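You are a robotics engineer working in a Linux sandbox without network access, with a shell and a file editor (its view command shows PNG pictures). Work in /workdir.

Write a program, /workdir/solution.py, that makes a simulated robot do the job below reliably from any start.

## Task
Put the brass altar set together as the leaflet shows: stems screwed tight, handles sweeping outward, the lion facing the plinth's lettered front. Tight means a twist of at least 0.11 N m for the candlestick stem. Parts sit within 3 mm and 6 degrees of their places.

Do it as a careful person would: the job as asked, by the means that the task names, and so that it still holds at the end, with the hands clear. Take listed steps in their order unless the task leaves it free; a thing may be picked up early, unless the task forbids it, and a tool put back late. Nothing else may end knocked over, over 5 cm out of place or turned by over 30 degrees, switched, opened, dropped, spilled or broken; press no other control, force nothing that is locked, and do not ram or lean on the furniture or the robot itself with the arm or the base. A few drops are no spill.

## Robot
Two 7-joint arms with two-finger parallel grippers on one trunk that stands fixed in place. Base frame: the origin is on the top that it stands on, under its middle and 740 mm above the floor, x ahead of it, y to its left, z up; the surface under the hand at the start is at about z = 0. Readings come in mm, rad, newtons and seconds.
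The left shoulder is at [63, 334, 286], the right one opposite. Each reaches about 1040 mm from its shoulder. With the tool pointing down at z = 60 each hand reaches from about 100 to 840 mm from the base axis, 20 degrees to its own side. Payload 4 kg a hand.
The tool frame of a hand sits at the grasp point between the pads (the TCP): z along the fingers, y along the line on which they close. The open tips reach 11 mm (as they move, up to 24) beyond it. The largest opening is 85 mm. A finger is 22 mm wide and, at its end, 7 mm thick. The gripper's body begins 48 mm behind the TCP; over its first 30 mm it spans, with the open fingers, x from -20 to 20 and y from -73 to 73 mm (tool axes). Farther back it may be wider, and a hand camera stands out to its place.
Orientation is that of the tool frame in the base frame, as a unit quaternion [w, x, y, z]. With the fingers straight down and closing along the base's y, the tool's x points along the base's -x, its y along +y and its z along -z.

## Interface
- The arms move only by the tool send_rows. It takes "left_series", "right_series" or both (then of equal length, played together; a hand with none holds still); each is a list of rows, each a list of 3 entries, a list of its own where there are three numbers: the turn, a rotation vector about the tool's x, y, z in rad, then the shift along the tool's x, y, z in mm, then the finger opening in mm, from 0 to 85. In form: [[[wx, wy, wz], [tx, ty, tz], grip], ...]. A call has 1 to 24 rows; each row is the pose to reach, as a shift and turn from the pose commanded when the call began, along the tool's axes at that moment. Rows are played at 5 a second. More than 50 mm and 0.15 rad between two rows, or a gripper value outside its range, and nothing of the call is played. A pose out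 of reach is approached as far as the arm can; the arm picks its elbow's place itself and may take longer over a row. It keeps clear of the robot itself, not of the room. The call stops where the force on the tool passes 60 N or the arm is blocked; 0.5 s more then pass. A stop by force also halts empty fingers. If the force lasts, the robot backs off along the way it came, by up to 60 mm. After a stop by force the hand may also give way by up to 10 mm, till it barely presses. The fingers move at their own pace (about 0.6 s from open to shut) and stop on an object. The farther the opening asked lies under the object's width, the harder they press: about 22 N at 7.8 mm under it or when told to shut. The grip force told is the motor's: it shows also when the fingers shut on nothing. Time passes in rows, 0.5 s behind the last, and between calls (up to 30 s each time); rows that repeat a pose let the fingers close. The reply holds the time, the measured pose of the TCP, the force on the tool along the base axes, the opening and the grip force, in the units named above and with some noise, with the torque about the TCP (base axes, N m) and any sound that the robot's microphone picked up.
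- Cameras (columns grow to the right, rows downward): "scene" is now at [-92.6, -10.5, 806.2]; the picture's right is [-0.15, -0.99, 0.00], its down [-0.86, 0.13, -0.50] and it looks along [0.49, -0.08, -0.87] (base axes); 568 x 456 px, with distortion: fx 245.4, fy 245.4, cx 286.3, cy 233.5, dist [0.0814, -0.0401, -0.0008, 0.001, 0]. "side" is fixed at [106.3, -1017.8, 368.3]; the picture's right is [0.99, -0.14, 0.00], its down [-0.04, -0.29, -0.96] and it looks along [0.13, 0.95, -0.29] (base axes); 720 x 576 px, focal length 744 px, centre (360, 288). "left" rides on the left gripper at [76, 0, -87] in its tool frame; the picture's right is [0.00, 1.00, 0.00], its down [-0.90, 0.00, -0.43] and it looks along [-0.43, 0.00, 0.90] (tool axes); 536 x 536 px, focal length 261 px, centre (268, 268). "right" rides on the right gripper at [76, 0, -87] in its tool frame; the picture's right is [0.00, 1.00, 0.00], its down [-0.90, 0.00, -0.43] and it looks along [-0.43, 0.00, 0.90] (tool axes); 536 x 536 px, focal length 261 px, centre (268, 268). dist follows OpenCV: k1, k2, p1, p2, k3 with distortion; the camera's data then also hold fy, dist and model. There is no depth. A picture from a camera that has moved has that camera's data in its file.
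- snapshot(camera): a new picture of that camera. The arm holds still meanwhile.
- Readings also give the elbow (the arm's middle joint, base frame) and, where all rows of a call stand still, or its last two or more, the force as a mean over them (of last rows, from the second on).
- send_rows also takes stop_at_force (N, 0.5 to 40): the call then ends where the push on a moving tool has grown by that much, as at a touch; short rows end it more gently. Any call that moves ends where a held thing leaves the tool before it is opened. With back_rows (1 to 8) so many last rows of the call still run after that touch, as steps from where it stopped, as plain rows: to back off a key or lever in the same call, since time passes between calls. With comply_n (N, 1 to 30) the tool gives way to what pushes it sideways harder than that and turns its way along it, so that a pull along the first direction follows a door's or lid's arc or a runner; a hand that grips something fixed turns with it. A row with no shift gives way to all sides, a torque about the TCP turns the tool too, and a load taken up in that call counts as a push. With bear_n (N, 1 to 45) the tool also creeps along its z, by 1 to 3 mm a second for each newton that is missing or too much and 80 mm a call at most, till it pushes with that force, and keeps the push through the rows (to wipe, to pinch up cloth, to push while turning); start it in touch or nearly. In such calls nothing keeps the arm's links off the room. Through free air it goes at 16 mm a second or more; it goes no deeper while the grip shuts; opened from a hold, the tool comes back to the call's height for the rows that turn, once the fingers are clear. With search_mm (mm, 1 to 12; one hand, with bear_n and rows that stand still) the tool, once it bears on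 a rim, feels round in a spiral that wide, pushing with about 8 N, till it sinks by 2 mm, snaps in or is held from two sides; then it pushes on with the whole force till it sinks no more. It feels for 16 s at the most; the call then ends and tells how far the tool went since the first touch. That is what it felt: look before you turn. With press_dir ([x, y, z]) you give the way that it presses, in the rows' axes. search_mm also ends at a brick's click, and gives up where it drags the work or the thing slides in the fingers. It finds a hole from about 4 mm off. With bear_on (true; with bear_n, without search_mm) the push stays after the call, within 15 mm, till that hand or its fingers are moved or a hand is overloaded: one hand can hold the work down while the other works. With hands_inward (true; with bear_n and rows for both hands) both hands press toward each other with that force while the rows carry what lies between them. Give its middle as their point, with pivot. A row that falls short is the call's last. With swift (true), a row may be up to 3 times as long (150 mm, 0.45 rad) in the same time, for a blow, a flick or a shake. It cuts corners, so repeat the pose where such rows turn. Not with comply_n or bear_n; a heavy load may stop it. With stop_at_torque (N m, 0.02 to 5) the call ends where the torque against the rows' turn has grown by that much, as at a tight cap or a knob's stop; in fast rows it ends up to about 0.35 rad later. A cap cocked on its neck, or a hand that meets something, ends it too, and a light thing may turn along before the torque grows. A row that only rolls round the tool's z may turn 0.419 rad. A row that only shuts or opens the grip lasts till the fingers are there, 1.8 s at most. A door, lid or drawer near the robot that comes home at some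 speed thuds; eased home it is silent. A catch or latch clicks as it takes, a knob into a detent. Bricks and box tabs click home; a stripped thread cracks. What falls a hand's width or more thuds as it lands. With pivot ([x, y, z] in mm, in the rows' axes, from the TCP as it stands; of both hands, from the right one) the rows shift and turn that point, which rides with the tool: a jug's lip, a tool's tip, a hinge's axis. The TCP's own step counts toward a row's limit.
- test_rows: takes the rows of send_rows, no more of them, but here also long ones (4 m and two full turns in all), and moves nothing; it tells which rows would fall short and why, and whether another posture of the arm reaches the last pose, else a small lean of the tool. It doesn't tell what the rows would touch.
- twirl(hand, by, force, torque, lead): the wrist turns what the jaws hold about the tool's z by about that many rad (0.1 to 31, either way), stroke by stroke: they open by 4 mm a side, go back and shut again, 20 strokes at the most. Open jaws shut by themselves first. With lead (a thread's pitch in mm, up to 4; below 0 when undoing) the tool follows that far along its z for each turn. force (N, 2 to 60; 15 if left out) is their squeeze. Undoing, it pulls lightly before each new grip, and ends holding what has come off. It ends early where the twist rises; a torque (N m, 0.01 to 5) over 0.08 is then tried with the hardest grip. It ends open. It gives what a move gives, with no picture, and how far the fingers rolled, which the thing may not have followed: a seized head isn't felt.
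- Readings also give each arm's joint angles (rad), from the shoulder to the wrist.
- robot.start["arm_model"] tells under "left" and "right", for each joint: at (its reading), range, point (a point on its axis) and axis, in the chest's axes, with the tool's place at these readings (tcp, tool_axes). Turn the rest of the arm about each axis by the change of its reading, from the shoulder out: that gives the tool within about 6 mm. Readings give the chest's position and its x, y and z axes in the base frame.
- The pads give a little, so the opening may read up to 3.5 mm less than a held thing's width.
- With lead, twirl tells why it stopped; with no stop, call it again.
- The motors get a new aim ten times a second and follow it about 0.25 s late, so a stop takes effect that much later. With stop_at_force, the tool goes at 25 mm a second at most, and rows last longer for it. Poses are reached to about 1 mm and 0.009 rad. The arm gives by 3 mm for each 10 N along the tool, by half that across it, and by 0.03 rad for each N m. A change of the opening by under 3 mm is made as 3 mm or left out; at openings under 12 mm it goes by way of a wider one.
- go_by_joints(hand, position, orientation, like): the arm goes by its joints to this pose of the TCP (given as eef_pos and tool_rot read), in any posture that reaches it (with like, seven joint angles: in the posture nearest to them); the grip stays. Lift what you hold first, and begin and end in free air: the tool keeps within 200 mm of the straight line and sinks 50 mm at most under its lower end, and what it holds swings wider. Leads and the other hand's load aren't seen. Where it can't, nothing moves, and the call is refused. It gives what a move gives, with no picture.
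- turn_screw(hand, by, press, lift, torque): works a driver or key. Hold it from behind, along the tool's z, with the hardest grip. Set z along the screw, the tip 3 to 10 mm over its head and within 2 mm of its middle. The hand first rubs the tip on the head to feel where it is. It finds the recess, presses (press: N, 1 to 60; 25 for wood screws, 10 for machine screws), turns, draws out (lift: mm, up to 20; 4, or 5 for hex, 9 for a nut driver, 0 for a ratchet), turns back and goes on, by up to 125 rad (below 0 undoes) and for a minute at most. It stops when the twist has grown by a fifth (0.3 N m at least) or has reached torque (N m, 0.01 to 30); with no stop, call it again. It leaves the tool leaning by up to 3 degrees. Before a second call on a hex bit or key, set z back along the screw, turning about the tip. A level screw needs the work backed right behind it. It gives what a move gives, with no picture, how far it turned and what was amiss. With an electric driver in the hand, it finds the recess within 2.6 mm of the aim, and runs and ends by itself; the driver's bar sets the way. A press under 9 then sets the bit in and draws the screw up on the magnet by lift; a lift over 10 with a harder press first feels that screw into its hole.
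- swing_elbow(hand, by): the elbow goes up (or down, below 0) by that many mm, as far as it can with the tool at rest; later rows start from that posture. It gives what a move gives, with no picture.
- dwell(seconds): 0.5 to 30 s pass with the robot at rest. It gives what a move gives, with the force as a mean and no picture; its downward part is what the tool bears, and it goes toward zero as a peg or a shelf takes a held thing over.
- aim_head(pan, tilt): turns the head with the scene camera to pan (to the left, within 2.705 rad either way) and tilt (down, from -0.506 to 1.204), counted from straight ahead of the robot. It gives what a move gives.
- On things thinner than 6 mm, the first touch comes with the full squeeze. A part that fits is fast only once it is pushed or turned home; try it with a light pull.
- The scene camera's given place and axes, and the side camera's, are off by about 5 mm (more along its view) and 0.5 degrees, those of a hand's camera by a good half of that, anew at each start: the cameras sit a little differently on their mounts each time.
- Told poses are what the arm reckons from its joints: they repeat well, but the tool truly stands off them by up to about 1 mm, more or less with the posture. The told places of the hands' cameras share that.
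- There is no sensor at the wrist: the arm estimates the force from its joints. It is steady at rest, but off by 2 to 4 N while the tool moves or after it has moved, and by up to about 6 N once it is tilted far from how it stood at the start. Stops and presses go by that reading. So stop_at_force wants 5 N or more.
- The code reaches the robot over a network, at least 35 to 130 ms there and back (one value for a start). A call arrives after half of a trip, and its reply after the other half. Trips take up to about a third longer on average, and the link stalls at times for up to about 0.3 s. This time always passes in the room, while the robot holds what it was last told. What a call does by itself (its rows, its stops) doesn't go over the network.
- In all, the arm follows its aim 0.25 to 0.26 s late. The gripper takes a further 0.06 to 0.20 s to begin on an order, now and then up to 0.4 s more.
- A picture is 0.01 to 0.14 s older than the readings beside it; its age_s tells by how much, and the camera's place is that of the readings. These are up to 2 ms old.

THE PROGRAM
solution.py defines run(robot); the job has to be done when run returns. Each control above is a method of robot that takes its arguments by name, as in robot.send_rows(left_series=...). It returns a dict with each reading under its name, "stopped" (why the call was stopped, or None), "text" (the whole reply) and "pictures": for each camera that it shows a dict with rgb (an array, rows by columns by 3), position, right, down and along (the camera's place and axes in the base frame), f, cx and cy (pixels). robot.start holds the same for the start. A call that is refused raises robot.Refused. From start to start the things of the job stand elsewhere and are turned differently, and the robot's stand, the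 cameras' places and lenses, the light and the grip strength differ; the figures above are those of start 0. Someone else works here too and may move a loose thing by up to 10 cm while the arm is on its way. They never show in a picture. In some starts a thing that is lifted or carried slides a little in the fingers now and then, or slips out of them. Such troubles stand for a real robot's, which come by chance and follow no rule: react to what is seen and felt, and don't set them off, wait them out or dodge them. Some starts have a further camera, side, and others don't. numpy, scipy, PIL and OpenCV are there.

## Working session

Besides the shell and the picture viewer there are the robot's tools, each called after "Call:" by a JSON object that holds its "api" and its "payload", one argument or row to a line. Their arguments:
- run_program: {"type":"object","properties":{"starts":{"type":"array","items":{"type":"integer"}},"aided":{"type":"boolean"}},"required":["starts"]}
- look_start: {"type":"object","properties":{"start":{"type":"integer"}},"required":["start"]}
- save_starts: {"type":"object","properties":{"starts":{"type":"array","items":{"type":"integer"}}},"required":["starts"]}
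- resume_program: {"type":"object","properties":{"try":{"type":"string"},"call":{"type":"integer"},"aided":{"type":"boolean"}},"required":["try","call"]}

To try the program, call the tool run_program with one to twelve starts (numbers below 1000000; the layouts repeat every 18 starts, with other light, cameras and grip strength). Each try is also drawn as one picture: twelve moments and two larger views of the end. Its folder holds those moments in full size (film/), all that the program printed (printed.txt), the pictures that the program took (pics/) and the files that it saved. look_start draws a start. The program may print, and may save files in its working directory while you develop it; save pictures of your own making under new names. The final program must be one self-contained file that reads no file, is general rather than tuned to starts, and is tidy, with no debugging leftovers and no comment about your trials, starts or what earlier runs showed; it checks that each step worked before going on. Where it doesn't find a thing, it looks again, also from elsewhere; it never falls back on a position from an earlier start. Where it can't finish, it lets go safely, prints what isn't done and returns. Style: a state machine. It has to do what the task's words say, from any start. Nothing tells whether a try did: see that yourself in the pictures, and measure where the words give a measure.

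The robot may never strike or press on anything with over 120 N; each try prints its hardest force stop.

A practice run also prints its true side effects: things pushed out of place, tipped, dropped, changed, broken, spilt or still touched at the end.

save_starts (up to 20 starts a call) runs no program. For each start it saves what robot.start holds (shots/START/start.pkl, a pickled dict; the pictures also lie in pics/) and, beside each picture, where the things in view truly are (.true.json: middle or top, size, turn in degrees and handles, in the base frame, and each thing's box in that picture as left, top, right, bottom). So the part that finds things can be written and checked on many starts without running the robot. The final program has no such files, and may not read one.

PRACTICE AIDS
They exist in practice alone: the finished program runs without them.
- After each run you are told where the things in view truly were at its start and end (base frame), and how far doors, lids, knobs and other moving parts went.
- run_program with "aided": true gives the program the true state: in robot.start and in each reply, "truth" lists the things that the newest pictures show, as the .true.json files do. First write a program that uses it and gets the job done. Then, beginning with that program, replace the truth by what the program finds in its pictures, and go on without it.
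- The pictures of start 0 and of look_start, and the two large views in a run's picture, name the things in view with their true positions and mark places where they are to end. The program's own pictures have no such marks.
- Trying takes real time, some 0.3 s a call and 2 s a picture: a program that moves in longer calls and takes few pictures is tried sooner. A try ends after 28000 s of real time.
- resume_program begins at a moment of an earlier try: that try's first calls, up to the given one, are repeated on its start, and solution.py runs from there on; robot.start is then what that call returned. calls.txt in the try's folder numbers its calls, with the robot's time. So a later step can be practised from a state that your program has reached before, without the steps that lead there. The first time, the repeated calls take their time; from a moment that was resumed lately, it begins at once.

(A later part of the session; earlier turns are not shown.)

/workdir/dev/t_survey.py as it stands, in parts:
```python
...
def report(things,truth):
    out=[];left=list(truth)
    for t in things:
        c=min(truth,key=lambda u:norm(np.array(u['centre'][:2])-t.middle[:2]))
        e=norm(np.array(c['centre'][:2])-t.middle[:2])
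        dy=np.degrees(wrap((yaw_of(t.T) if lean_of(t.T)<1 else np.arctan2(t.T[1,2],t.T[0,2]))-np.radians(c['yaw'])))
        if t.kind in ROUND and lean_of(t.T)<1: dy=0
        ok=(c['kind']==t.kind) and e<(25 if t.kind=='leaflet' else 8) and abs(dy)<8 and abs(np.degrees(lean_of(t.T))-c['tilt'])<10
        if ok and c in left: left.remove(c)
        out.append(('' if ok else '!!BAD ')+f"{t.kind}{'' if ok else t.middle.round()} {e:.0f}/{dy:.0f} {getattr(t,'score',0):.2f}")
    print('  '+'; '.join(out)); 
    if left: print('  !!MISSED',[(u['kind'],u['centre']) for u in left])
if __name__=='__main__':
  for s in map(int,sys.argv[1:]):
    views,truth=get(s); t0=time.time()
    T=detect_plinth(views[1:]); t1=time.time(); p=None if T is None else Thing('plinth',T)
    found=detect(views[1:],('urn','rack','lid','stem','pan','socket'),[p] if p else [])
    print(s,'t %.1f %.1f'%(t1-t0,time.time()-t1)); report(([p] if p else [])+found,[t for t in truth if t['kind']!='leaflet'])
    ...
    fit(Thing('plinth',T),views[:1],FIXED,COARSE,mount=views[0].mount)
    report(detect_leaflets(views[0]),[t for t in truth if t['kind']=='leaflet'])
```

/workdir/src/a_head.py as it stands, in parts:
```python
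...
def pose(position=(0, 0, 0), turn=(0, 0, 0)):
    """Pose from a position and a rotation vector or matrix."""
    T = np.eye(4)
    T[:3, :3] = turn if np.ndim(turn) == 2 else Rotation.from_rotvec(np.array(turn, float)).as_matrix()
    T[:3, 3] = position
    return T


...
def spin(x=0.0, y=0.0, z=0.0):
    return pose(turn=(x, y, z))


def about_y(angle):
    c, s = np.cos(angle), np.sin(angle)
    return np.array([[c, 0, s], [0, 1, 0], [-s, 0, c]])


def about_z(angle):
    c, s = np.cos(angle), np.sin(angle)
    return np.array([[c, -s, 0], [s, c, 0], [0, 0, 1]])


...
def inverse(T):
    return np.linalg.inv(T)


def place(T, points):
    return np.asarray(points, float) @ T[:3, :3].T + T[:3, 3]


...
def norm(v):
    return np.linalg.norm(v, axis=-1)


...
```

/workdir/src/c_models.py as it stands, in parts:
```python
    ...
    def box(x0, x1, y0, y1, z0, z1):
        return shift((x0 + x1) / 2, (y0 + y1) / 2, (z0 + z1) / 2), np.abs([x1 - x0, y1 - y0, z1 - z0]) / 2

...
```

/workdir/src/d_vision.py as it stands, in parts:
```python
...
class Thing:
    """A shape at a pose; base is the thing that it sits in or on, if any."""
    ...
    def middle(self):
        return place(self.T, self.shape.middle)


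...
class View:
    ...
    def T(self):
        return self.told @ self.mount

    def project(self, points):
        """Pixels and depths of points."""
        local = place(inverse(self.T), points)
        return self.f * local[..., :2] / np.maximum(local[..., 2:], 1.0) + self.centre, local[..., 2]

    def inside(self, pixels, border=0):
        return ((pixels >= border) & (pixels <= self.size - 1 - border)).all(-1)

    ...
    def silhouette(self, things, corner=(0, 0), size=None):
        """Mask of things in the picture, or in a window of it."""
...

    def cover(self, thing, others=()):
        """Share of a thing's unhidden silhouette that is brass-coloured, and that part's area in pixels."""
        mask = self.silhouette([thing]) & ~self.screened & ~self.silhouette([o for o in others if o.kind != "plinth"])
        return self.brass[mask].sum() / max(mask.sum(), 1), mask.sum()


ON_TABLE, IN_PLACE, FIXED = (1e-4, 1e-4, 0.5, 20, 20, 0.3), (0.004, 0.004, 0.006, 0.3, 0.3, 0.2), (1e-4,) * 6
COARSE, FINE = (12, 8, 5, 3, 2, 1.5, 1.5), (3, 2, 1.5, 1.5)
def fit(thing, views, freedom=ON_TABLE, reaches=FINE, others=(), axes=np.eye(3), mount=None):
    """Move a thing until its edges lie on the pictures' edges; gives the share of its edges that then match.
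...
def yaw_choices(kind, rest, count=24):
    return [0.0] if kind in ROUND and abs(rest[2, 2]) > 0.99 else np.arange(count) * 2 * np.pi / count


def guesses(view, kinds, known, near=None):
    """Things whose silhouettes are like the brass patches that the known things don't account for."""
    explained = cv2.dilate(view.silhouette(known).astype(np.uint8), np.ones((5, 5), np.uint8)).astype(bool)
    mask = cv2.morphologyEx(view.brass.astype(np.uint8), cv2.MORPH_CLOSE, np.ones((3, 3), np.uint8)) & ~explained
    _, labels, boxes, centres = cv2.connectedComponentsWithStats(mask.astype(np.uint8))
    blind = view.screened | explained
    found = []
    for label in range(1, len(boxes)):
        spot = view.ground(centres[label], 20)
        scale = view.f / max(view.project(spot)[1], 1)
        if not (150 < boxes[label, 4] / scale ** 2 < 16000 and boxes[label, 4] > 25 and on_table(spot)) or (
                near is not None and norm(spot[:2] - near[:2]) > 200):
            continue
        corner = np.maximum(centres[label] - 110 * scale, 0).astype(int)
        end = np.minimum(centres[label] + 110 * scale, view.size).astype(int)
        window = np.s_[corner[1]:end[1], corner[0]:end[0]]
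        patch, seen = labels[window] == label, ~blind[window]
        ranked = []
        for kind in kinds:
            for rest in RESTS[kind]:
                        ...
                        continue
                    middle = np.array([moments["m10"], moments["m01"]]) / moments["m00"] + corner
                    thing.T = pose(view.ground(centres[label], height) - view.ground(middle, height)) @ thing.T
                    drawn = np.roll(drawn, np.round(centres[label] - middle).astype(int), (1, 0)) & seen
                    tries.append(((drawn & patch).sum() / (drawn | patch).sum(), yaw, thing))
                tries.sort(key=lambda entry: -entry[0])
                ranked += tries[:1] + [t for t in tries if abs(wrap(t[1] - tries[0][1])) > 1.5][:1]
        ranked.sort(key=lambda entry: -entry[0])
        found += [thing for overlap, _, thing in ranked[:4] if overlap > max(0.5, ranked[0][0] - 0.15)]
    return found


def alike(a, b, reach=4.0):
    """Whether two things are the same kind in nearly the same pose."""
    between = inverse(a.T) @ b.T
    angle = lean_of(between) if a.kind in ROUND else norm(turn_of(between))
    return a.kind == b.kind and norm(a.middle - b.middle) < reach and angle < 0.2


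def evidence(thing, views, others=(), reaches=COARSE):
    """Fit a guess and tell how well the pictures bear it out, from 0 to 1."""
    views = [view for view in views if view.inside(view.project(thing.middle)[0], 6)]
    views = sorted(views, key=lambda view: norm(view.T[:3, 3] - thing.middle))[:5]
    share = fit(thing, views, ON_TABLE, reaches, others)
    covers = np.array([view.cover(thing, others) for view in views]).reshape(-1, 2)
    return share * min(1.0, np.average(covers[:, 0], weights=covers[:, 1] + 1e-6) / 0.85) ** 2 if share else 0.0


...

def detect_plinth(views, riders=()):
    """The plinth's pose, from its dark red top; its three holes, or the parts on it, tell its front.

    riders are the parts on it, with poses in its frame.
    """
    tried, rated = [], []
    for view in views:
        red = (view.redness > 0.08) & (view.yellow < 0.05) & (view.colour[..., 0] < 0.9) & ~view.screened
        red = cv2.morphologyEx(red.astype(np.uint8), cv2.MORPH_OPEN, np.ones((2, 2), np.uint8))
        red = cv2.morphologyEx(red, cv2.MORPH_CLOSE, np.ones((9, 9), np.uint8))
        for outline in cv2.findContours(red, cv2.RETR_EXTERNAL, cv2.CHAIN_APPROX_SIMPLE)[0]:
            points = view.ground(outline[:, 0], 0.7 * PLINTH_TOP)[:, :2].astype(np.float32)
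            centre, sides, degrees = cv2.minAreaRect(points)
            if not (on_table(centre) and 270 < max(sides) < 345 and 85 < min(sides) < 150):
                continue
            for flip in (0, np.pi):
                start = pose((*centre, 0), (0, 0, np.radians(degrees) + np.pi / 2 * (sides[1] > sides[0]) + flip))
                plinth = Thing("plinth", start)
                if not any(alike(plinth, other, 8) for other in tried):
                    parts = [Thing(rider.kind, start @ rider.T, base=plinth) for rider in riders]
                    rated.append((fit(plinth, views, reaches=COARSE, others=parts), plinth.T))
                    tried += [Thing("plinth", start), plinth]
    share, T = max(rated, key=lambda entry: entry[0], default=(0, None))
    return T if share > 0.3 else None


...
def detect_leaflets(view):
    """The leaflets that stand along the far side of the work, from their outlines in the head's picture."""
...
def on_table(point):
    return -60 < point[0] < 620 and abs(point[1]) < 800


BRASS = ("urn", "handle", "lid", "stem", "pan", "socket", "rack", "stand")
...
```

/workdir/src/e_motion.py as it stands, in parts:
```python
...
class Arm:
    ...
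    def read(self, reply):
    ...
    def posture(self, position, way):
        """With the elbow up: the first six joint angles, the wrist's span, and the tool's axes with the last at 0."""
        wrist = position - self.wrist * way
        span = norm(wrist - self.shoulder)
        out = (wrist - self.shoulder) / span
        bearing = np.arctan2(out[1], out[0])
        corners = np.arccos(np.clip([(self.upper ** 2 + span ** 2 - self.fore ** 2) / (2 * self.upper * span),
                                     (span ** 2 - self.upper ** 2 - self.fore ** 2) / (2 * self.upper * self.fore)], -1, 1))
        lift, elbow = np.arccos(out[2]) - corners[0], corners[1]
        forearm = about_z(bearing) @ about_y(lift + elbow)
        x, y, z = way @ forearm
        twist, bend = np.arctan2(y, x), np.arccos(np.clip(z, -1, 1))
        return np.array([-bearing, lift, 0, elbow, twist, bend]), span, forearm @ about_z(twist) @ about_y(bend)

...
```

```bash
cd /workdir && python3 - <<'E'
s=open('src/e_motion.py').read()
s=s.replace('''        return np.array([-bearing, lift, 0, elbow, twist, bend]), span, forearm @ about_z(twist) @ about_y(bend)''','''        axes = forearm @ about_z(twist) @ about_y(bend) * [-1, -1, 1]
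        return np.array([-bearing, lift, 0, elbow, twist, bend]), span, axes''')
open('src/e_motion.py','w').write(s)

s=open('src/d_vision.py').read()
i=s.index('    def cover(self'); j=s.index('ON_TABLE, IN_PLACE')
s=s[:i]+'''    def contrast(self, thing, others=()):
        """How much more brass a thing's silhouette is than the band around it, and how much of it is in view."""
        centre, depth = self.project(thing.middle)
        reach = 1.5 * thing.shape.radius * self.f / max(depth, 30) + 6
        corner, end = np.clip([centre - reach, centre + reach], 0, self.size).astype(int)
        if (end - corner).min() < 4:
            return 0.0, 0.0
        window = np.s_[corner[1]:end[1], corner[0]:end[0]]
        mask = self.silhouette([thing], corner, end - corner)
        blind = self.silhouette([other for other in others if other.kind in BRASS], corner, end - corner)
        seen = ~self.screened[window] & ~grown(blind, 1)
        inner, band = ~grown(~mask, 1) & seen, grown(mask, 4) & ~grown(mask, 1) & seen
        if min(inner.sum(), band.sum()) < 12:
            return 0.0, 0.0
        brass = self.brass[window]
        return brass[inner].mean() - brass[band].mean(), np.sqrt(inner.sum()) * seen[mask].mean()


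def grown(mask, pixels):
    disc = cv2.getStructuringElement(cv2.MORPH_ELLIPSE, (2 * pixels + 1,) * 2)
    return cv2.dilate(mask.astype(np.uint8), disc).astype(bool)


'''+s[j:]
s=s.replace('''    explained = cv2.dilate(view.silhouette(known).astype(np.uint8), np.ones((5, 5), np.uint8)).astype(bool)
''','''    explained = grown(view.silhouette(known), 2)
''')
i=s.index('def evidence('); j=s.index('def detect_plinth')
s=s[:i]+'''def evidence(thing, views, others=(), reaches=COARSE, freedom=ON_TABLE):
    """Fit a guess and tell how well the pictures bear it out, from 0 to 1."""
    views = [view for view in views if view.inside(view.project(thing.middle)[0], 6)]
    views = sorted(views, key=lambda view: norm(view.T[:3, 3] - thing.middle))[:6]
    share = fit(thing, views, freedom, reaches, others)
    if not share:
        return 0.0
    contrasts, weights = np.transpose([view.contrast(thing, [other for other in others if other is not thing])
                                       for view in views])
    return np.sqrt(share) * max(0.0, np.average(contrasts, weights=weights + 1e-6))


def settle_turn(thing, views, others):
    """Try a thing turned other ways about the vertical, and keep the way that the pictures bear out best."""
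    centre = pose(thing.middle * [1, 1, 0])
    turns = yaw_choices(thing.kind, thing.T, 8 if thing.kind == "lid" else 2)
    tries = [Thing(thing.kind, centre @ spin(z=turn) @ inverse(centre) @ thing.T) for turn in turns]
    scores = [evidence(guess, views, others, COARSE[2:]) for guess in tries]
    if len(turns) > 1: print("   turn", thing.kind, np.round(scores, 2))
    thing.T, thing.score = tries[np.argmax(scores)].T, max(scores)


def detect(views, wanted, known=()):
    """The wanted kinds of things (each as often as it is listed) that the pictures show besides the known ones."""
    tried, rated = [], []
    hiding = [thing for thing in known if thing.kind != "leaflet"]
    for view in views:
        for thing in guesses(view, sorted(set(wanted)), hiding):
            if not any(alike(thing, other, 5) for other in tried):
                tried += [Thing(thing.kind, thing.T), thing]
                thing.score = evidence(thing, views, known)
                rated.append(thing)
    found, wanted = [], list(wanted)
    for thing in sorted(rated, key=lambda thing: -thing.score):
        if thing.score > 0.4 and thing.kind in wanted and not any(overlap(thing, other) for other in found):
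            found.append(thing)
            wanted.remove(thing.kind)
        elif thing.score > 0.4 and not any(overlap(thing, other) for other in found): print("   extra", thing.kind, thing.middle.round(), round(thing.score, 2))
    for thing in found:
        settle_turn(thing, views, [*known, *(other for other in found if other is not thing)])
    return found


def overlap(a, b):
    """Whether either thing's middle lies within the other's box."""
    return any((np.abs(place(inverse(q.T), p.middle) - q.shape.middle) < (q.shape.high - q.shape.low) / 2 + 3).all()
               or norm((p.middle - q.middle)[:2]) < 15 for p, q in ((a, b), (b, a)))


'''+s[j:]
s=s.replace("def guesses(view, kinds, known, near=None):","def guesses(view, kinds, known):")
s=s.replace(''' and on_table(spot)) or (
                near is not None and norm(spot[:2] - near[:2]) > 200):''',''' and on_table(spot)):''')
s=s.replace("for overlap, _, thing in ranked[:4] if overlap > max(","for likeness, _, thing in ranked[:4] if likeness > max(")
open('src/d_vision.py','w').write(s)
s=open('dev/t_survey.py').read()
s=s.replace("e=norm(np.array(c['centre'][:2])-t.middle[:2])","e=norm(np.array(c['centre'][:2])-(t.T[:2,3] if t.kind=='leaflet' else t.middle[:2]))")
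s=s.replace("""    T=detect_plinth(views[1:]); t1""","""    calib(views,truth); T=detect_plinth(views[1:]); t1""")
s=s.replace("('urn','rack','lid','stem','pan','socket')","WANT")
s=s.replace("if __name__","""WANT=('urn','rack','lid','stem','pan','socket','stem','pan','socket')
def calib(views,truth):
    c=[t for t in truth if t['kind']=='plinth'][0]
    p=Thing('plinth',pose([*c['centre'][:2],0],(0,0,np.radians(c['yaw']))))
    for vs in (views[1:4],views[4:]): fit(p,vs,(1e-4,1e-4,0.005,.3,.3,.1),COARSE,mount=vs[0].mount)
if __name__""")
s=s.replace("    report(detect_leaflets(views[0]),[t for t in truth if t['kind']=='leaflet'])\n","    if s<0: report(detect_leaflets(views[0]),[t for t in truth if t['kind']=='leaflet'])\n")
open('dev/t_survey.py','w').write(s)
E
cat > dev/all_survey.sh <<'E'
export OMP_NUM_THREADS=1 OPENBLAS_NUM_THREADS=1
(timeout 550 python3 -m dev.t_survey 0 1 2 3 4 5 6 7 8 > v/a.txt 2>&1 & timeout 550 python3 -m dev.t_survey 9 10 11 12 13 15 16 17 > v/b.txt 2>&1; wait); cat v/a.txt v/b.txt
E
bash dev/all_survey.sh | grep -v handles
```

```text
   turn urn [0.93 0.89]
   turn lid [0.87 0.81 0.78 0.83 0.8  0.77 0.77 0.84]
   turn rack [0.83 0.68]
   turn stem [0.77 0.38]
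0 t 0.4 4.2
  plinth 0/-0 0.00; urn 2/0 0.93; lid 3/0 0.87; stem 1/0 0.86; rack 2/-0 0.83; pan 2/0 0.81; socket 1/0 0.80; socket 1/0 0.80; stem 2/0 0.77; pan 3/0 0.74
   extra pan [  7. 724.   6.] 0.47
   turn urn [0.86 0.83]
   turn rack [0.8  0.73]
   turn lid [0.77 0.72 0.7  0.69 0.75 0.69 0.72 0.75]
   turn stem [0.71 0.4 ]
1 t 0.4 5.2
  plinth 0/-0 0.00; urn 2/0 0.86; rack 3/0 0.80; !!BAD lid[261. -60.  32.] 3/-13 0.77; pan 2/0 0.77; stem 2/0 0.78; socket 1/0 0.78; socket 1/0 0.76; stem 1/-0 0.71; pan 2/0 0.71
  !!MISSED [('lid', [263.0, -57.0, 32.0])]
   extra stem [ 21. 710.  13.] 0.49
   extra stem [ 25. 708.  13.] 0.44
   extra pan [  6. 726.   6.] 0.42
   turn lid [0.84 0.75 0.73 0.74 0.7  0.75 0.73 0.74]
   turn urn [0.82 0.8 ]
   turn rack [0.77 0.68]
2 t 0.4 5.7
  plinth 0/-0 0.00; stem 1/0 0.83; lid 2/0 0.84; urn 1/0 0.82; socket 1/0 0.80; stem 1/0 0.78; rack 2/0 0.77; pan 2/0 0.78; pan 1/0 0.73; socket 2/0 0.75
   turn stem [0.9  0.46]
   turn urn [0.91 0.88]
   turn rack [0.85 0.7 ]
   turn lid [0.83 0.76 0.7  0.73 0.73 0.69 0.71 0.77]
3 t 0.4 5.4
  plinth 0/-0 0.00; stem 1/1 0.90; urn 1/-0 0.91; pan 1/0 0.87; pan 1/0 0.85; rack 2/-0 0.85; lid 1/-0 0.83; socket 0/0 0.82; stem 1/0 0.85; socket 1/0 0.69
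   turn urn [0.94 0.82]
   turn lid [0.9  0.81 0.8  0.8  0.79 0.78 0.78 0.81]
   turn stem [0.86 0.44]
   turn rack [0.85 0.74]
4 t 0.4 5.3
  plinth 0/0 0.00; urn 1/0 0.94; stem 1/0 0.90; lid 2/1 0.90; stem 0/-0 0.86; rack 1/0 0.85; pan 1/0 0.83; pan 1/0 0.83; socket 1/0 0.81; socket 0/0 0.78
   turn urn [0.93 0.9 ]
   turn rack [0.85 0.68]
   turn stem [0.82 0.37]
   turn lid [0.78 0.75 0.76 0.67 0.7  0.72 0.77 0.73]
5 t 0.4 5.3
  plinth 0/-0 0.00; urn 1/-0 0.93; rack 1/-0 0.85; stem 1/0 0.82; lid 2/-7 0.78; stem 2/0 0.82; pan 1/0 0.80; pan 1/0 0.79; socket 1/0 0.78; socket 1/0 0.71
   extra rack [105. 719.  41.] 0.42
   extra rack [105. 719.  41.] 0.41
   turn urn [0.91 0.85]
   turn lid [0.89 0.86 0.81 0.78 0.84 0.79 0.81 0.79]
   turn stem [0.87 0.41]
   turn stem [0.81 0.4 ]
   turn rack [0.8  0.65]
6 t 0.7 5.5
  plinth 0/0 0.00; urn 1/-0 0.91; lid 2/0 0.89; stem 1/0 0.87; pan 1/0 0.81; pan 1/0 0.82; socket 1/0 0.80; stem 2/-0 0.81; rack 1/-0 0.80; socket 1/0 0.74
   turn lid [0.84 0.78 0.75 0.7  0.77 0.73 0.73 0.75]
   turn stem [0.86 0.4 ]
   turn urn [0.88 0.85]
   turn stem [0.8  0.41]
   turn rack [0.77 0.67]
7 t 0.4 5.2
  plinth 0/-0 0.00; lid 1/0 0.84; stem 1/0 0.86; socket 1/0 0.83; urn 1/-0 0.88; pan 1/0 0.83; socket 1/0 0.83; pan 1/0 0.81; stem 1/0 0.80; rack 2/0 0.77
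   turn stem [0.91 0.41]
   turn urn [0.91 0.77]
   turn lid [0.88 0.77 0.75 0.76 0.73 0.75 0.73 0.75]
   turn rack [0.79 0.64]
   turn stem [0.77 0.37]
8 t 0.4 5.1
  plinth 0/0 0.00; stem 1/0 0.91; urn 1/0 0.91; lid 0/1 0.88; pan 1/0 0.80; rack 1/-1 0.79; pan 1/0 0.78; stem 1/0 0.77; socket 1/0 0.66; socket 4/0 0.68
   turn urn [0.89 0.82]
   turn rack [0.8  0.64]
   turn stem [0.74 0.36]
   turn lid [0.73 0.7  0.67 0.65 0.65 0.64 0.69 0.69]
   turn stem [0.71 0.3 ]
9 t 0.4 5.7
  plinth 0/-1 0.00; urn 1/0 0.89; rack 2/0 0.80; pan 0/0 0.76; socket 1/0 0.75; stem 1/-1 0.74; lid 1/-0 0.73; pan 1/0 0.72; stem 1/-1 0.71; socket 2/0 0.58
   turn urn [0.94 0.89]
   turn stem [0.91 0.46]
   turn rack [0.82 0.71]
   turn stem [0.82 0.37]
   turn lid [0.78 0.73 0.69 0.71 0.72 0.69 0.7  0.72]
10 t 0.4 5.6
  plinth 0/0 0.00; urn 1/-0 0.94; stem 1/-0 0.91; rack 0/0 0.82; stem 1/0 0.82; lid 1/1 0.78; socket 1/0 0.71; socket 1/0 0.74; pan 4/0 0.70; pan 0/0 0.70
   extra stem [ 98. 803.  13.] 0.45
   extra stem [104. 800.  13.] 0.44
   extra stem [ 393. -725.   13.] 0.43
   extra stem [ 385. -727.   13.] 0.42
   turn urn [0.88 0.82]
   turn stem [0.87 0.38]
   turn lid [0.86 0.79 0.75 0.77 0.77 0.74 0.76 0.77]
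   turn stem [0.84 0.4 ]
   turn rack [0.84 0.72]
11 t 0.6 5.2
  plinth 0/-1 0.00; urn 1/0 0.88; stem 1/-0 0.87; lid 3/-0 0.86; stem 1/0 0.84; socket 1/0 0.82; rack 2/0 0.84; pan 1/0 0.79; pan 1/0 0.78; socket 1/0 0.73
   turn urn [0.93 0.86]
   turn stem [0.85 0.44]
   turn rack [0.83 0.68]
   turn lid [0.83 0.74 0.73 0.71 0.78 0.76 0.74 0.76]
12 t 0.6 5.2
  plinth 0/0 0.00; urn 1/0 0.93; stem 1/0 0.87; stem 0/0 0.85; rack 1/-0 0.83; pan 1/0 0.83; lid 1/-0 0.83; pan 1/0 0.80; socket 0/0 0.80; socket 2/0 0.74
   extra stem [ 387. -724.   13.] 0.47
   extra stem [ 395. -724.   13.] 0.47
   turn urn [0.9  0.82]
   turn lid [0.86 0.76 0.77 0.73 0.75 0.73 0.74 0.76]
   turn stem [0.82 0.37]
   turn rack [0.82 0.71]
13 t 0.4 4.6
  plinth 0/-0 0.00; urn 0/1 0.90; lid 1/-0 0.86; stem 0/0 0.82; rack 0/-0 0.82; socket 1/0 0.83; pan 0/0 0.81; pan 1/0 0.79; stem 0/0 0.79; socket 1/0 0.77
   extra stem [-58. 108.  13.] 0.55
   extra stem [-61. 115.  13.] 0.48
   extra stem [ 386. -724.   13.] 0.44
   turn urn [0.95 0.8 ]
   turn lid [0.91 0.79 0.8  0.83 0.81 0.8  0.79 0.82]
   turn rack [0.86 0.76]
15 t 0.4 5.7
  plinth 0/0 0.00; urn 1/-1 0.95; stem 1/0 0.89; lid 0/1 0.91; stem 1/0 0.87; rack 1/-0 0.86; pan 1/0 0.85; pan 1/0 0.81; socket 1/0 0.81; socket 1/0 0.82
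   extra rack [ 78. 738.  41.] 0.57
   extra rack [ 78. 738.  41.] 0.57
   extra stem [ 98. 723.  13.] 0.56
   extra stem [ 90. 746.  13.] 0.53
   turn stem [0.84 0.37]
   turn urn [0.74 0.65]
   turn rack [0.71 0.62]
   turn lid [0.57 0.55 0.53 0.55 0.56 0.54 0.56 0.57]
16 t 0.4 4.9
  plinth 0/-0 0.00; socket 1/0 0.86; stem 1/0 0.84; pan 2/0 0.81; pan 0/0 0.77; socket 2/0 0.73; urn 4/0 0.74; rack 1/0 0.71; !!BAD lid[ 221. -418.   32.] 5/14 0.57; stem 2/0 0.56
  !!MISSED [('lid', [222.0, -413.0, 32.0])]
   extra stem [ 387. -726.   13.] 0.46
   extra stem [ 395. -727.   13.] 0.43
   turn stem [0.88 0.38]
   turn urn [0.87 0.82]
   turn lid [0.84 0.76 0.73 0.72 0.75 0.74 0.71 0.73]
   turn rack [0.85 0.71]
17 t 0.4 5.1
  plinth 0/0 0.00; stem 1/0 0.88; urn 0/0 0.87; lid 0/-0 0.84; rack 1/-0 0.85; stem 1/0 0.83; pan 1/0 0.80; socket 2/0 0.80; pan 1/0 0.77; socket 2/0 0.77
```

```bash
cd /workdir; ls; ls src dev; wc -l src/*.py
```

```text
dev
pics
runs
shots
solution.py
src
start0
tools_list.py
v
dev:
all_survey.sh
base0.py
build.sh
env.py
fitshape.py
guard.py
mont.py
rect.py
shapes0.py
t_crop.py
t_leaf.py
t_oracle.py
t_side.py
t_survey.py
x1.py
x2.py
x3.py
x4.py

src:
a_head.py
b_mesh.py
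c_models.py
d_vision.py
e_motion.py
   89 src/a_head.py
   74 src/b_mesh.py
  110 src/c_models.py
  419 src/d_vision.py
  206 src/e_motion.py
  898 total
```

```bash
cd /workdir; cat src/a_head.py src/b_mesh.py src/c_models.py
```

```text
"""Assemble the brass altar set: urn, handles, lion lid, stems, drip pans and sockets, in the leaflet's order.

Every part has a 3D model whose edges are fitted to the hand cameras' pictures, on the table, in the fingers and
in its place. Grasps and paths are chosen against a model of the hands, the arms and the things on the table.
A state machine (class Assembly) takes each part through look, pick, fit and check, and starts it over when a
check fails. Lengths are in mm, angles in rad, poses are 4 x 4 matrices in the base frame.
"""
import functools
import itertools

import cv2
import numpy as np
from scipy.spatial import ConvexHull
from scipy.spatial.transform import Rotation

UP = np.array([0.0, 0.0, 1.0])
HANDS = ("left", "right")


# ---------------------------------------------------------------- poses

def pose(position=(0, 0, 0), turn=(0, 0, 0)):
    """Pose from a position and a rotation vector or matrix."""
    T = np.eye(4)
    T[:3, :3] = turn if np.ndim(turn) == 2 else Rotation.from_rotvec(np.array(turn, float)).as_matrix()
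    T[:3, 3] = position
    return T


def shift(x=0.0, y=0.0, z=0.0):
    return pose((x, y, z), np.eye(3))


def spin(x=0.0, y=0.0, z=0.0):
    return pose(turn=(x, y, z))


def about_y(angle):
    c, s = np.cos(angle), np.sin(angle)
    return np.array([[c, 0, s], [0, 1, 0], [-s, 0, c]])


def about_z(angle):
    c, s = np.cos(angle), np.sin(angle)
    return np.array([[c, -s, 0], [s, c, 0], [0, 0, 1]])


def swing(start, end):
    """The rotation vector of the shortest turn that takes one direction to another."""
    axis = np.cross(start, end)
    return unit(axis) * np.arctan2(norm(axis), start @ end)


def inverse(T):
    return np.linalg.inv(T)


def place(T, points):
    return np.asarray(points, float) @ T[:3, :3].T + T[:3, 3]


def turn_of(T):
    return Rotation.from_matrix(T[:3, :3]).as_rotvec()


def yaw_of(T):
    return np.arctan2(T[1, 0], T[0, 0])


def lean_of(T):
    """Angle between a pose's z axis and the vertical."""
    return np.arccos(np.clip(T[2, 2], -1, 1))


def norm(v):
    return np.linalg.norm(v, axis=-1)


def unit(v):
    return v / np.maximum(norm(v), 1e-12)[..., None]


def wrap(angle):
    return (angle + np.pi) % (2 * np.pi) - np.pi


def distance(A, B):
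    return norm(A[:3, 3] - B[:3, 3])


# ---------------------------------------------------------------- meshes

class Solid:
    """A closed surface through a series of rings; capped at both ends unless the series is a loop."""

    def __init__(self, rings, loop=False):
        self.rings = np.asarray(rings, float)
        count, n = self.rings.shape[:2]
        index = np.arange(count * n).reshape(count, n)
        below, above = (index, np.roll(index, -1, 0)) if loop else (index[:-1], index[1:])
        faces = [np.stack([below, np.roll(below, -1, 1), np.roll(above, -1, 1)], -1),
                 np.stack([below, np.roll(above, -1, 1), above], -1)]
        if not loop:
            faces += [np.stack([np.roll(index[0], -1), index[0], np.full(n, count * n)], -1),
                      np.stack([index[-1], np.roll(index[-1], -1), np.full(n, count * n + 1)], -1)]
        self.points = np.vstack([self.rings.reshape(-1, 3), self.rings[[0, -1]].mean(1)])
        self.faces = np.vstack([f.reshape(-1, 3) for f in faces])
        if np.linalg.det(self.points[self.faces]).sum() < 0:
            self.faces = self.faces[:, ::-1]


def lathe(profile, at=np.eye(4), sides=40, loop=False):
    """A turned solid from its (radius, height) profile."""
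    a = np.arange(sides) * 2 * np.pi / sides
    return Solid([place(at, np.c_[r * np.cos(a), r * np.sin(a), np.full(sides, z)]) for r, z in profile], loop)


def block(sections, at=np.eye(4)):
    """A solid of rectangular sections, each (half length, half width, height)."""
    return Solid([place(at, [(-x, -y, z), (x, -y, z), (x, y, z), (-x, y, z)]) for x, y, z in sections])


def egg(centre, radii, pitch=0.0, sides=14):
    a = np.linspace(0.2, np.pi - 0.2, sides // 2 + 1)
    return lathe(np.c_[np.sin(a), -np.cos(a)], pose(centre, (pitch, 0, 0)) @ np.diag([*radii, 1]), sides)


class Shape:
    """Solids joined into one rigid thing, with points along all edges and over the surface."""

    def __init__(self, *solids, spacing=1.5):
        self.solids = solids
        starts = np.cumsum([0] + [len(s.points) for s in solids])
        self.points = np.vstack([s.points for s in solids])
        self.faces = np.vstack([s.faces + start for s, start in zip(solids, starts)])
        self.corners = self.points[self.faces]
        areas = np.cross(self.corners[:, 1] - self.corners[:, 0], self.corners[:, 2] - self.corners[:, 0])
        self.normals = unit(areas)
        self.low, self.high = self.points.min(0), self.points.max(0)
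        self.middle = (self.low + self.high) / 2
        self.radius = norm(self.points - self.middle).max()
        self.slabs = [s.rings[i:i + 2].reshape(-1, 3) for s in solids for i in range(len(s.rings) - 1)]

        ends = np.sort(np.stack([self.faces, np.roll(self.faces, -1, 1)], -1).reshape(-1, 2), 1)
        order = np.lexsort(ends.T)
        ends, sides = ends[order[::2]], (order // 3).reshape(-1, 2)
        bend = (self.normals[sides[:, 0]] * self.normals[sides[:, 1]]).sum(1)
        ends, sides, bend = ends[bend < 0.99999], sides[bend < 0.99999], bend[bend < 0.99999]
        span = self.points[ends[:, 1]] - self.points[ends[:, 0]]
        counts = np.ceil(norm(span) / spacing).astype(int)
        edge = np.repeat(np.arange(len(ends)), counts)
        along = np.concatenate([(np.arange(c) + 0.5) / c for c in counts])
        self.edge_points = self.points[ends[edge, 0]] + span[edge] * along[:, None]
        self.dev_ends, self.dev_along = ends[edge], along
        self.edge_ways, self.edge_sides, self.edge_sharp = unit(span)[edge], sides[edge], bend[edge] < 0.7

        random = np.random.default_rng(0)
        weights = norm(areas)
        picks = random.choice(len(weights), int(weights.sum() / spacing ** 2 / 4) + 1, p=weights / weights.sum())
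        skin = np.einsum("ij,ijk->ik", random.dirichlet((1, 1, 1), len(picks)), self.corners[picks])
        cloud = np.vstack([self.points, self.edge_points, skin])
        self.cloud = cloud[np.unique(np.round(cloud / (2.5 * spacing)), axis=0, return_index=True)[1]]


# ---------------------------------------------------------------- the hand

TOOL_DOWN = spin(y=np.pi)
CAMERA = pose((76.3, 0, -86.8), np.array([[0, 1, 0], [-0.90283, 0, -0.43], [-0.43, 0, 0.90283]]).T)


def tip_reach(opening):
    """How far the finger tips stand beyond the TCP."""
    return np.sqrt(57.15 ** 2 - (opening / 2 - 6.2) ** 2) - 33.15


def hand_boxes(opening):
    """Boxes (pose, half sizes) in the tool frame that cover the hand; the first two are the pads."""
    def box(x0, x1, y0, y1, z0, z1):
        return shift((x0 + x1) / 2, (y0 + y1) / 2, (z0 + z1) / 2), np.abs([x1 - x0, y1 - y0, z1 - z0]) / 2

    def link(y0, z0, y1, z1, width, thickness):
        return (pose((0, (y0 + y1) / 2, (z0 + z1) / 2), (np.arctan2(y0 - y1, z1 - z0), 0, 0)),
                np.array([width, thickness, np.hypot(y1 - y0, z1 - z0) + thickness]) / 2)

    half, tip = opening / 2, tip_reach(opening)
    fingers = [(box(-11, 11, s * half, s * (half + 7), tip - 37.5, tip),
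                box(-7.5, 7.5, s * (half + 7), s * (half + 13), tip - 38, tip - 6),
                link(s * (half + 7), tip - 42, s * (half + 26), tip - 51, 29, 13),
                link(s * (half + 26), tip - 51, s * (61 + opening / 14), -65 - opening / 4, 29, 13),
                link(s * (half + 7), tip - 43, s * 12.7, -78, 37, 13)) for s in (-1, 1)]
    return [*itertools.chain(*zip(*fingers)),
            box(-16, 16, -43, 43, -100, -48), box(-38, 38, -38, 38, -190, -98), box(-46, 46, -46, 46, -355, -190),
            box(-58, -33, -16, 16, -123, -82), box(60, 98, -15, 15, -117, -82), box(30, 62, -6, 6, -128, -102),
            box(35, 82, -47, 47, -178, -128)]


def hand_screens(tool, opening, margin=1.2):
    """The fingers and the palm as things that hide what lies behind them."""
    solids = [block([(x + margin, y + margin, -z - margin), (x + margin, y + margin, z + margin)], T)
              for T, (x, y, z) in hand_boxes(opening)[:11]]
    return [Thing("hand", tool, Shape(*solids, spacing=50))]


# ---------------------------------------------------------------- the parts (front is -y, z is up when assembled)

PLINTH_TOP, FOOT_X, FOOT_TOP, LEG_CIRCLE = 22.0, 110.0, 52.0, 30.0
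PIN_LENGTH, LUG_X, LUG_TOP, URN_TOP, PLUG_LENGTH, STEM_SHOULDER, PAN_FLOOR = 8.0, 49.0, 78.0, 102.0, 6.0, 77.0, 3.0
LEGS = [spin(z=a) @ shift(LEG_CIRCLE) for a in np.radians([-90, 30, 150])]


def foot_solid(at):
    return lathe([(33.3, 22), (33.3, 27), (24, 38), (12, 48), (12, FOOT_TOP), (3, FOOT_TOP), (3, 59.5), (1.9, 61)], at)


def plinth_solids():
    rings = [lathe([(7.6, 21), (7.6, 22.4), (3.85, 22.4), (3.85, 22.05)], leg, 20) for leg in LEGS]
    return [block([(150, 55, 0), (150, 55, PLINTH_TOP)]), foot_solid(shift(-FOOT_X)), foot_solid(shift(FOOT_X)), *rings]


def urn_solids():
    body = lathe([(14, 32), (30.3, 37.6), (38.2, 47.9), (41.7, 55.5), (41.7, 68), (37.6, 73), (24, 82), (24, 98.1),
                  (26, 99), (26, URN_TOP), (19.9, URN_TOP), (19.9, 66), (14, 56), (6, 51)])
    leg = [(2.2, 0), (3.2, 1.2), (3.2, PIN_LENGTH), (7, PIN_LENGTH), (7, 12.7), (4.7, 17), (6.3, 29.8), (9.4, 40), (6.4, 46)]
    lug = [(9.8, 8.3, 62.3), (9.8, 8.3, LUG_TOP), (4.5, 4.5, LUG_TOP), (4.5, 4.5, 66)]
    return [body, *(lathe(leg, at, 16) for at in LEGS), block(lug, shift(-LUG_X)), block(lug, shift(LUG_X))]


def handle_solids(at=np.eye(4)):
    """The handle sweeps toward +x; its origin is where the tenon leaves it."""
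    sections = [(8.6, 0, -7.6, 0), (4.5, 20, -9, 22.5), (7, 34, -6, 42), (12, 43, 0, 54), (23.3, 49.3, 14, 62)]
    blade = Solid([place(at, [(a, -6, b), (c, -6, d), (c, 6, d), (a, 6, b)]) for a, b, c, d in sections])
    return [blade, block([(2.7, 2.7, -10.5), (4, 4, -8.4), (4, 4, 1)], at)]


def lid_solids():
    dome = lathe([(18.5, 0), (19.5, PLUG_LENGTH), (26.5, PLUG_LENGTH), (26.5, 9.2), (23.5, 14.8), (18.3, 19.4), (8.1, 23.5)])
    lion = [egg((0, 3.4, 30.4), (8.7, 10.1, 8.4)), egg((0, -1.2, 40.6), (6.7, 6.3, 9.9)),
            egg((0, -1.7, 52.1), (9.3, 6.8, 8.4)), egg((0, -6, 52.5), (7.8, 7.1, 6.6)),
            egg((0, -12.5, 50.1), (4.1, 3.1, 3.8)), egg((0, 13.5, 40.2), (3.7, 3.8, 8.7), -0.29)]
    for side in (-1, 1):
        lion += [egg((6 * side, -4.5, 60.2), (2.1, 1.2, 3.2), sides=8),
                 lathe([(2.6, 0), (2.6, 19.3)], pose((4.9 * side, -9.4, 22.4), (-0.177, 0, 0)), 8)]
    vents = [egg((19.85 * np.cos(a), 19.85 * np.sin(a), 17.2), (2.3, 2.3, 1.2), sides=8) for a in np.arange(8) * np.pi / 4]
    return [dome, *lion, *vents]


def leaflet_solids():
    """A board that leans back on two fins."""
    fins = [Solid([[(x + dx, *corner) for corner in ((-92, 0), (52, 0), (22, 210))] for dx in (-1, 1)]) for x in (-120, 120)]
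    return [Solid([LEAFLET_BOARD, LEAFLET_BOARD + (0, 3, 0)]), *fins]


LEAFLET_BOARD = np.array([(-210, -96, 0), (210, -96, 0), (210, 50, 265), (-210, 50, 265)], float)
RACK_SLOTS = [shift(-40, 0, 20), shift(25, 0, 20)]
STAND = block([(60, 22.5, 0), (60, 22.5, 20)])
SHAPES = {
    "plinth": Shape(*plinth_solids()),
    "leaflet": Shape(*leaflet_solids(), spacing=4),
    "urn": Shape(*urn_solids()),
    "handle": Shape(*handle_solids(), spacing=1),
    "stand": Shape(STAND),
    "rack": Shape(STAND, *handle_solids(RACK_SLOTS[0]), *handle_solids(RACK_SLOTS[1])),
    "lid": Shape(*lid_solids()),
    "stem": Shape(lathe([(3.1, 10), (3.1, 0), (14, 0), (14, 11.1), (8, 15.2), (7.2, 21.3), (13.5, 30.4), (13.5, 44.3),
                         (7, 54.5), (6, 66.4), (10.9, 72.6), (10.9, STEM_SHOULDER), (3.9, STEM_SHOULDER), (3.9, 87.5),
                         (2.4, 90)]), spacing=1),
    "pan": Shape(lathe([(4.35, 0), (10, 0), (27, 4.4), (27, 12.6), (24.5, 12.6), (24.5, 4.8), (4.35, PAN_FLOOR)],
                       loop=True)),
    "socket": Shape(lathe([(4.3, 10), (4.3, 0), (10, 0), (10, 3), (9, 6), (11, 24), (12, 28), (12, 31), (10, 31),
                           (8, 14)]), spacing=1),
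}
ROUND = ("stem", "pan", "socket")
```

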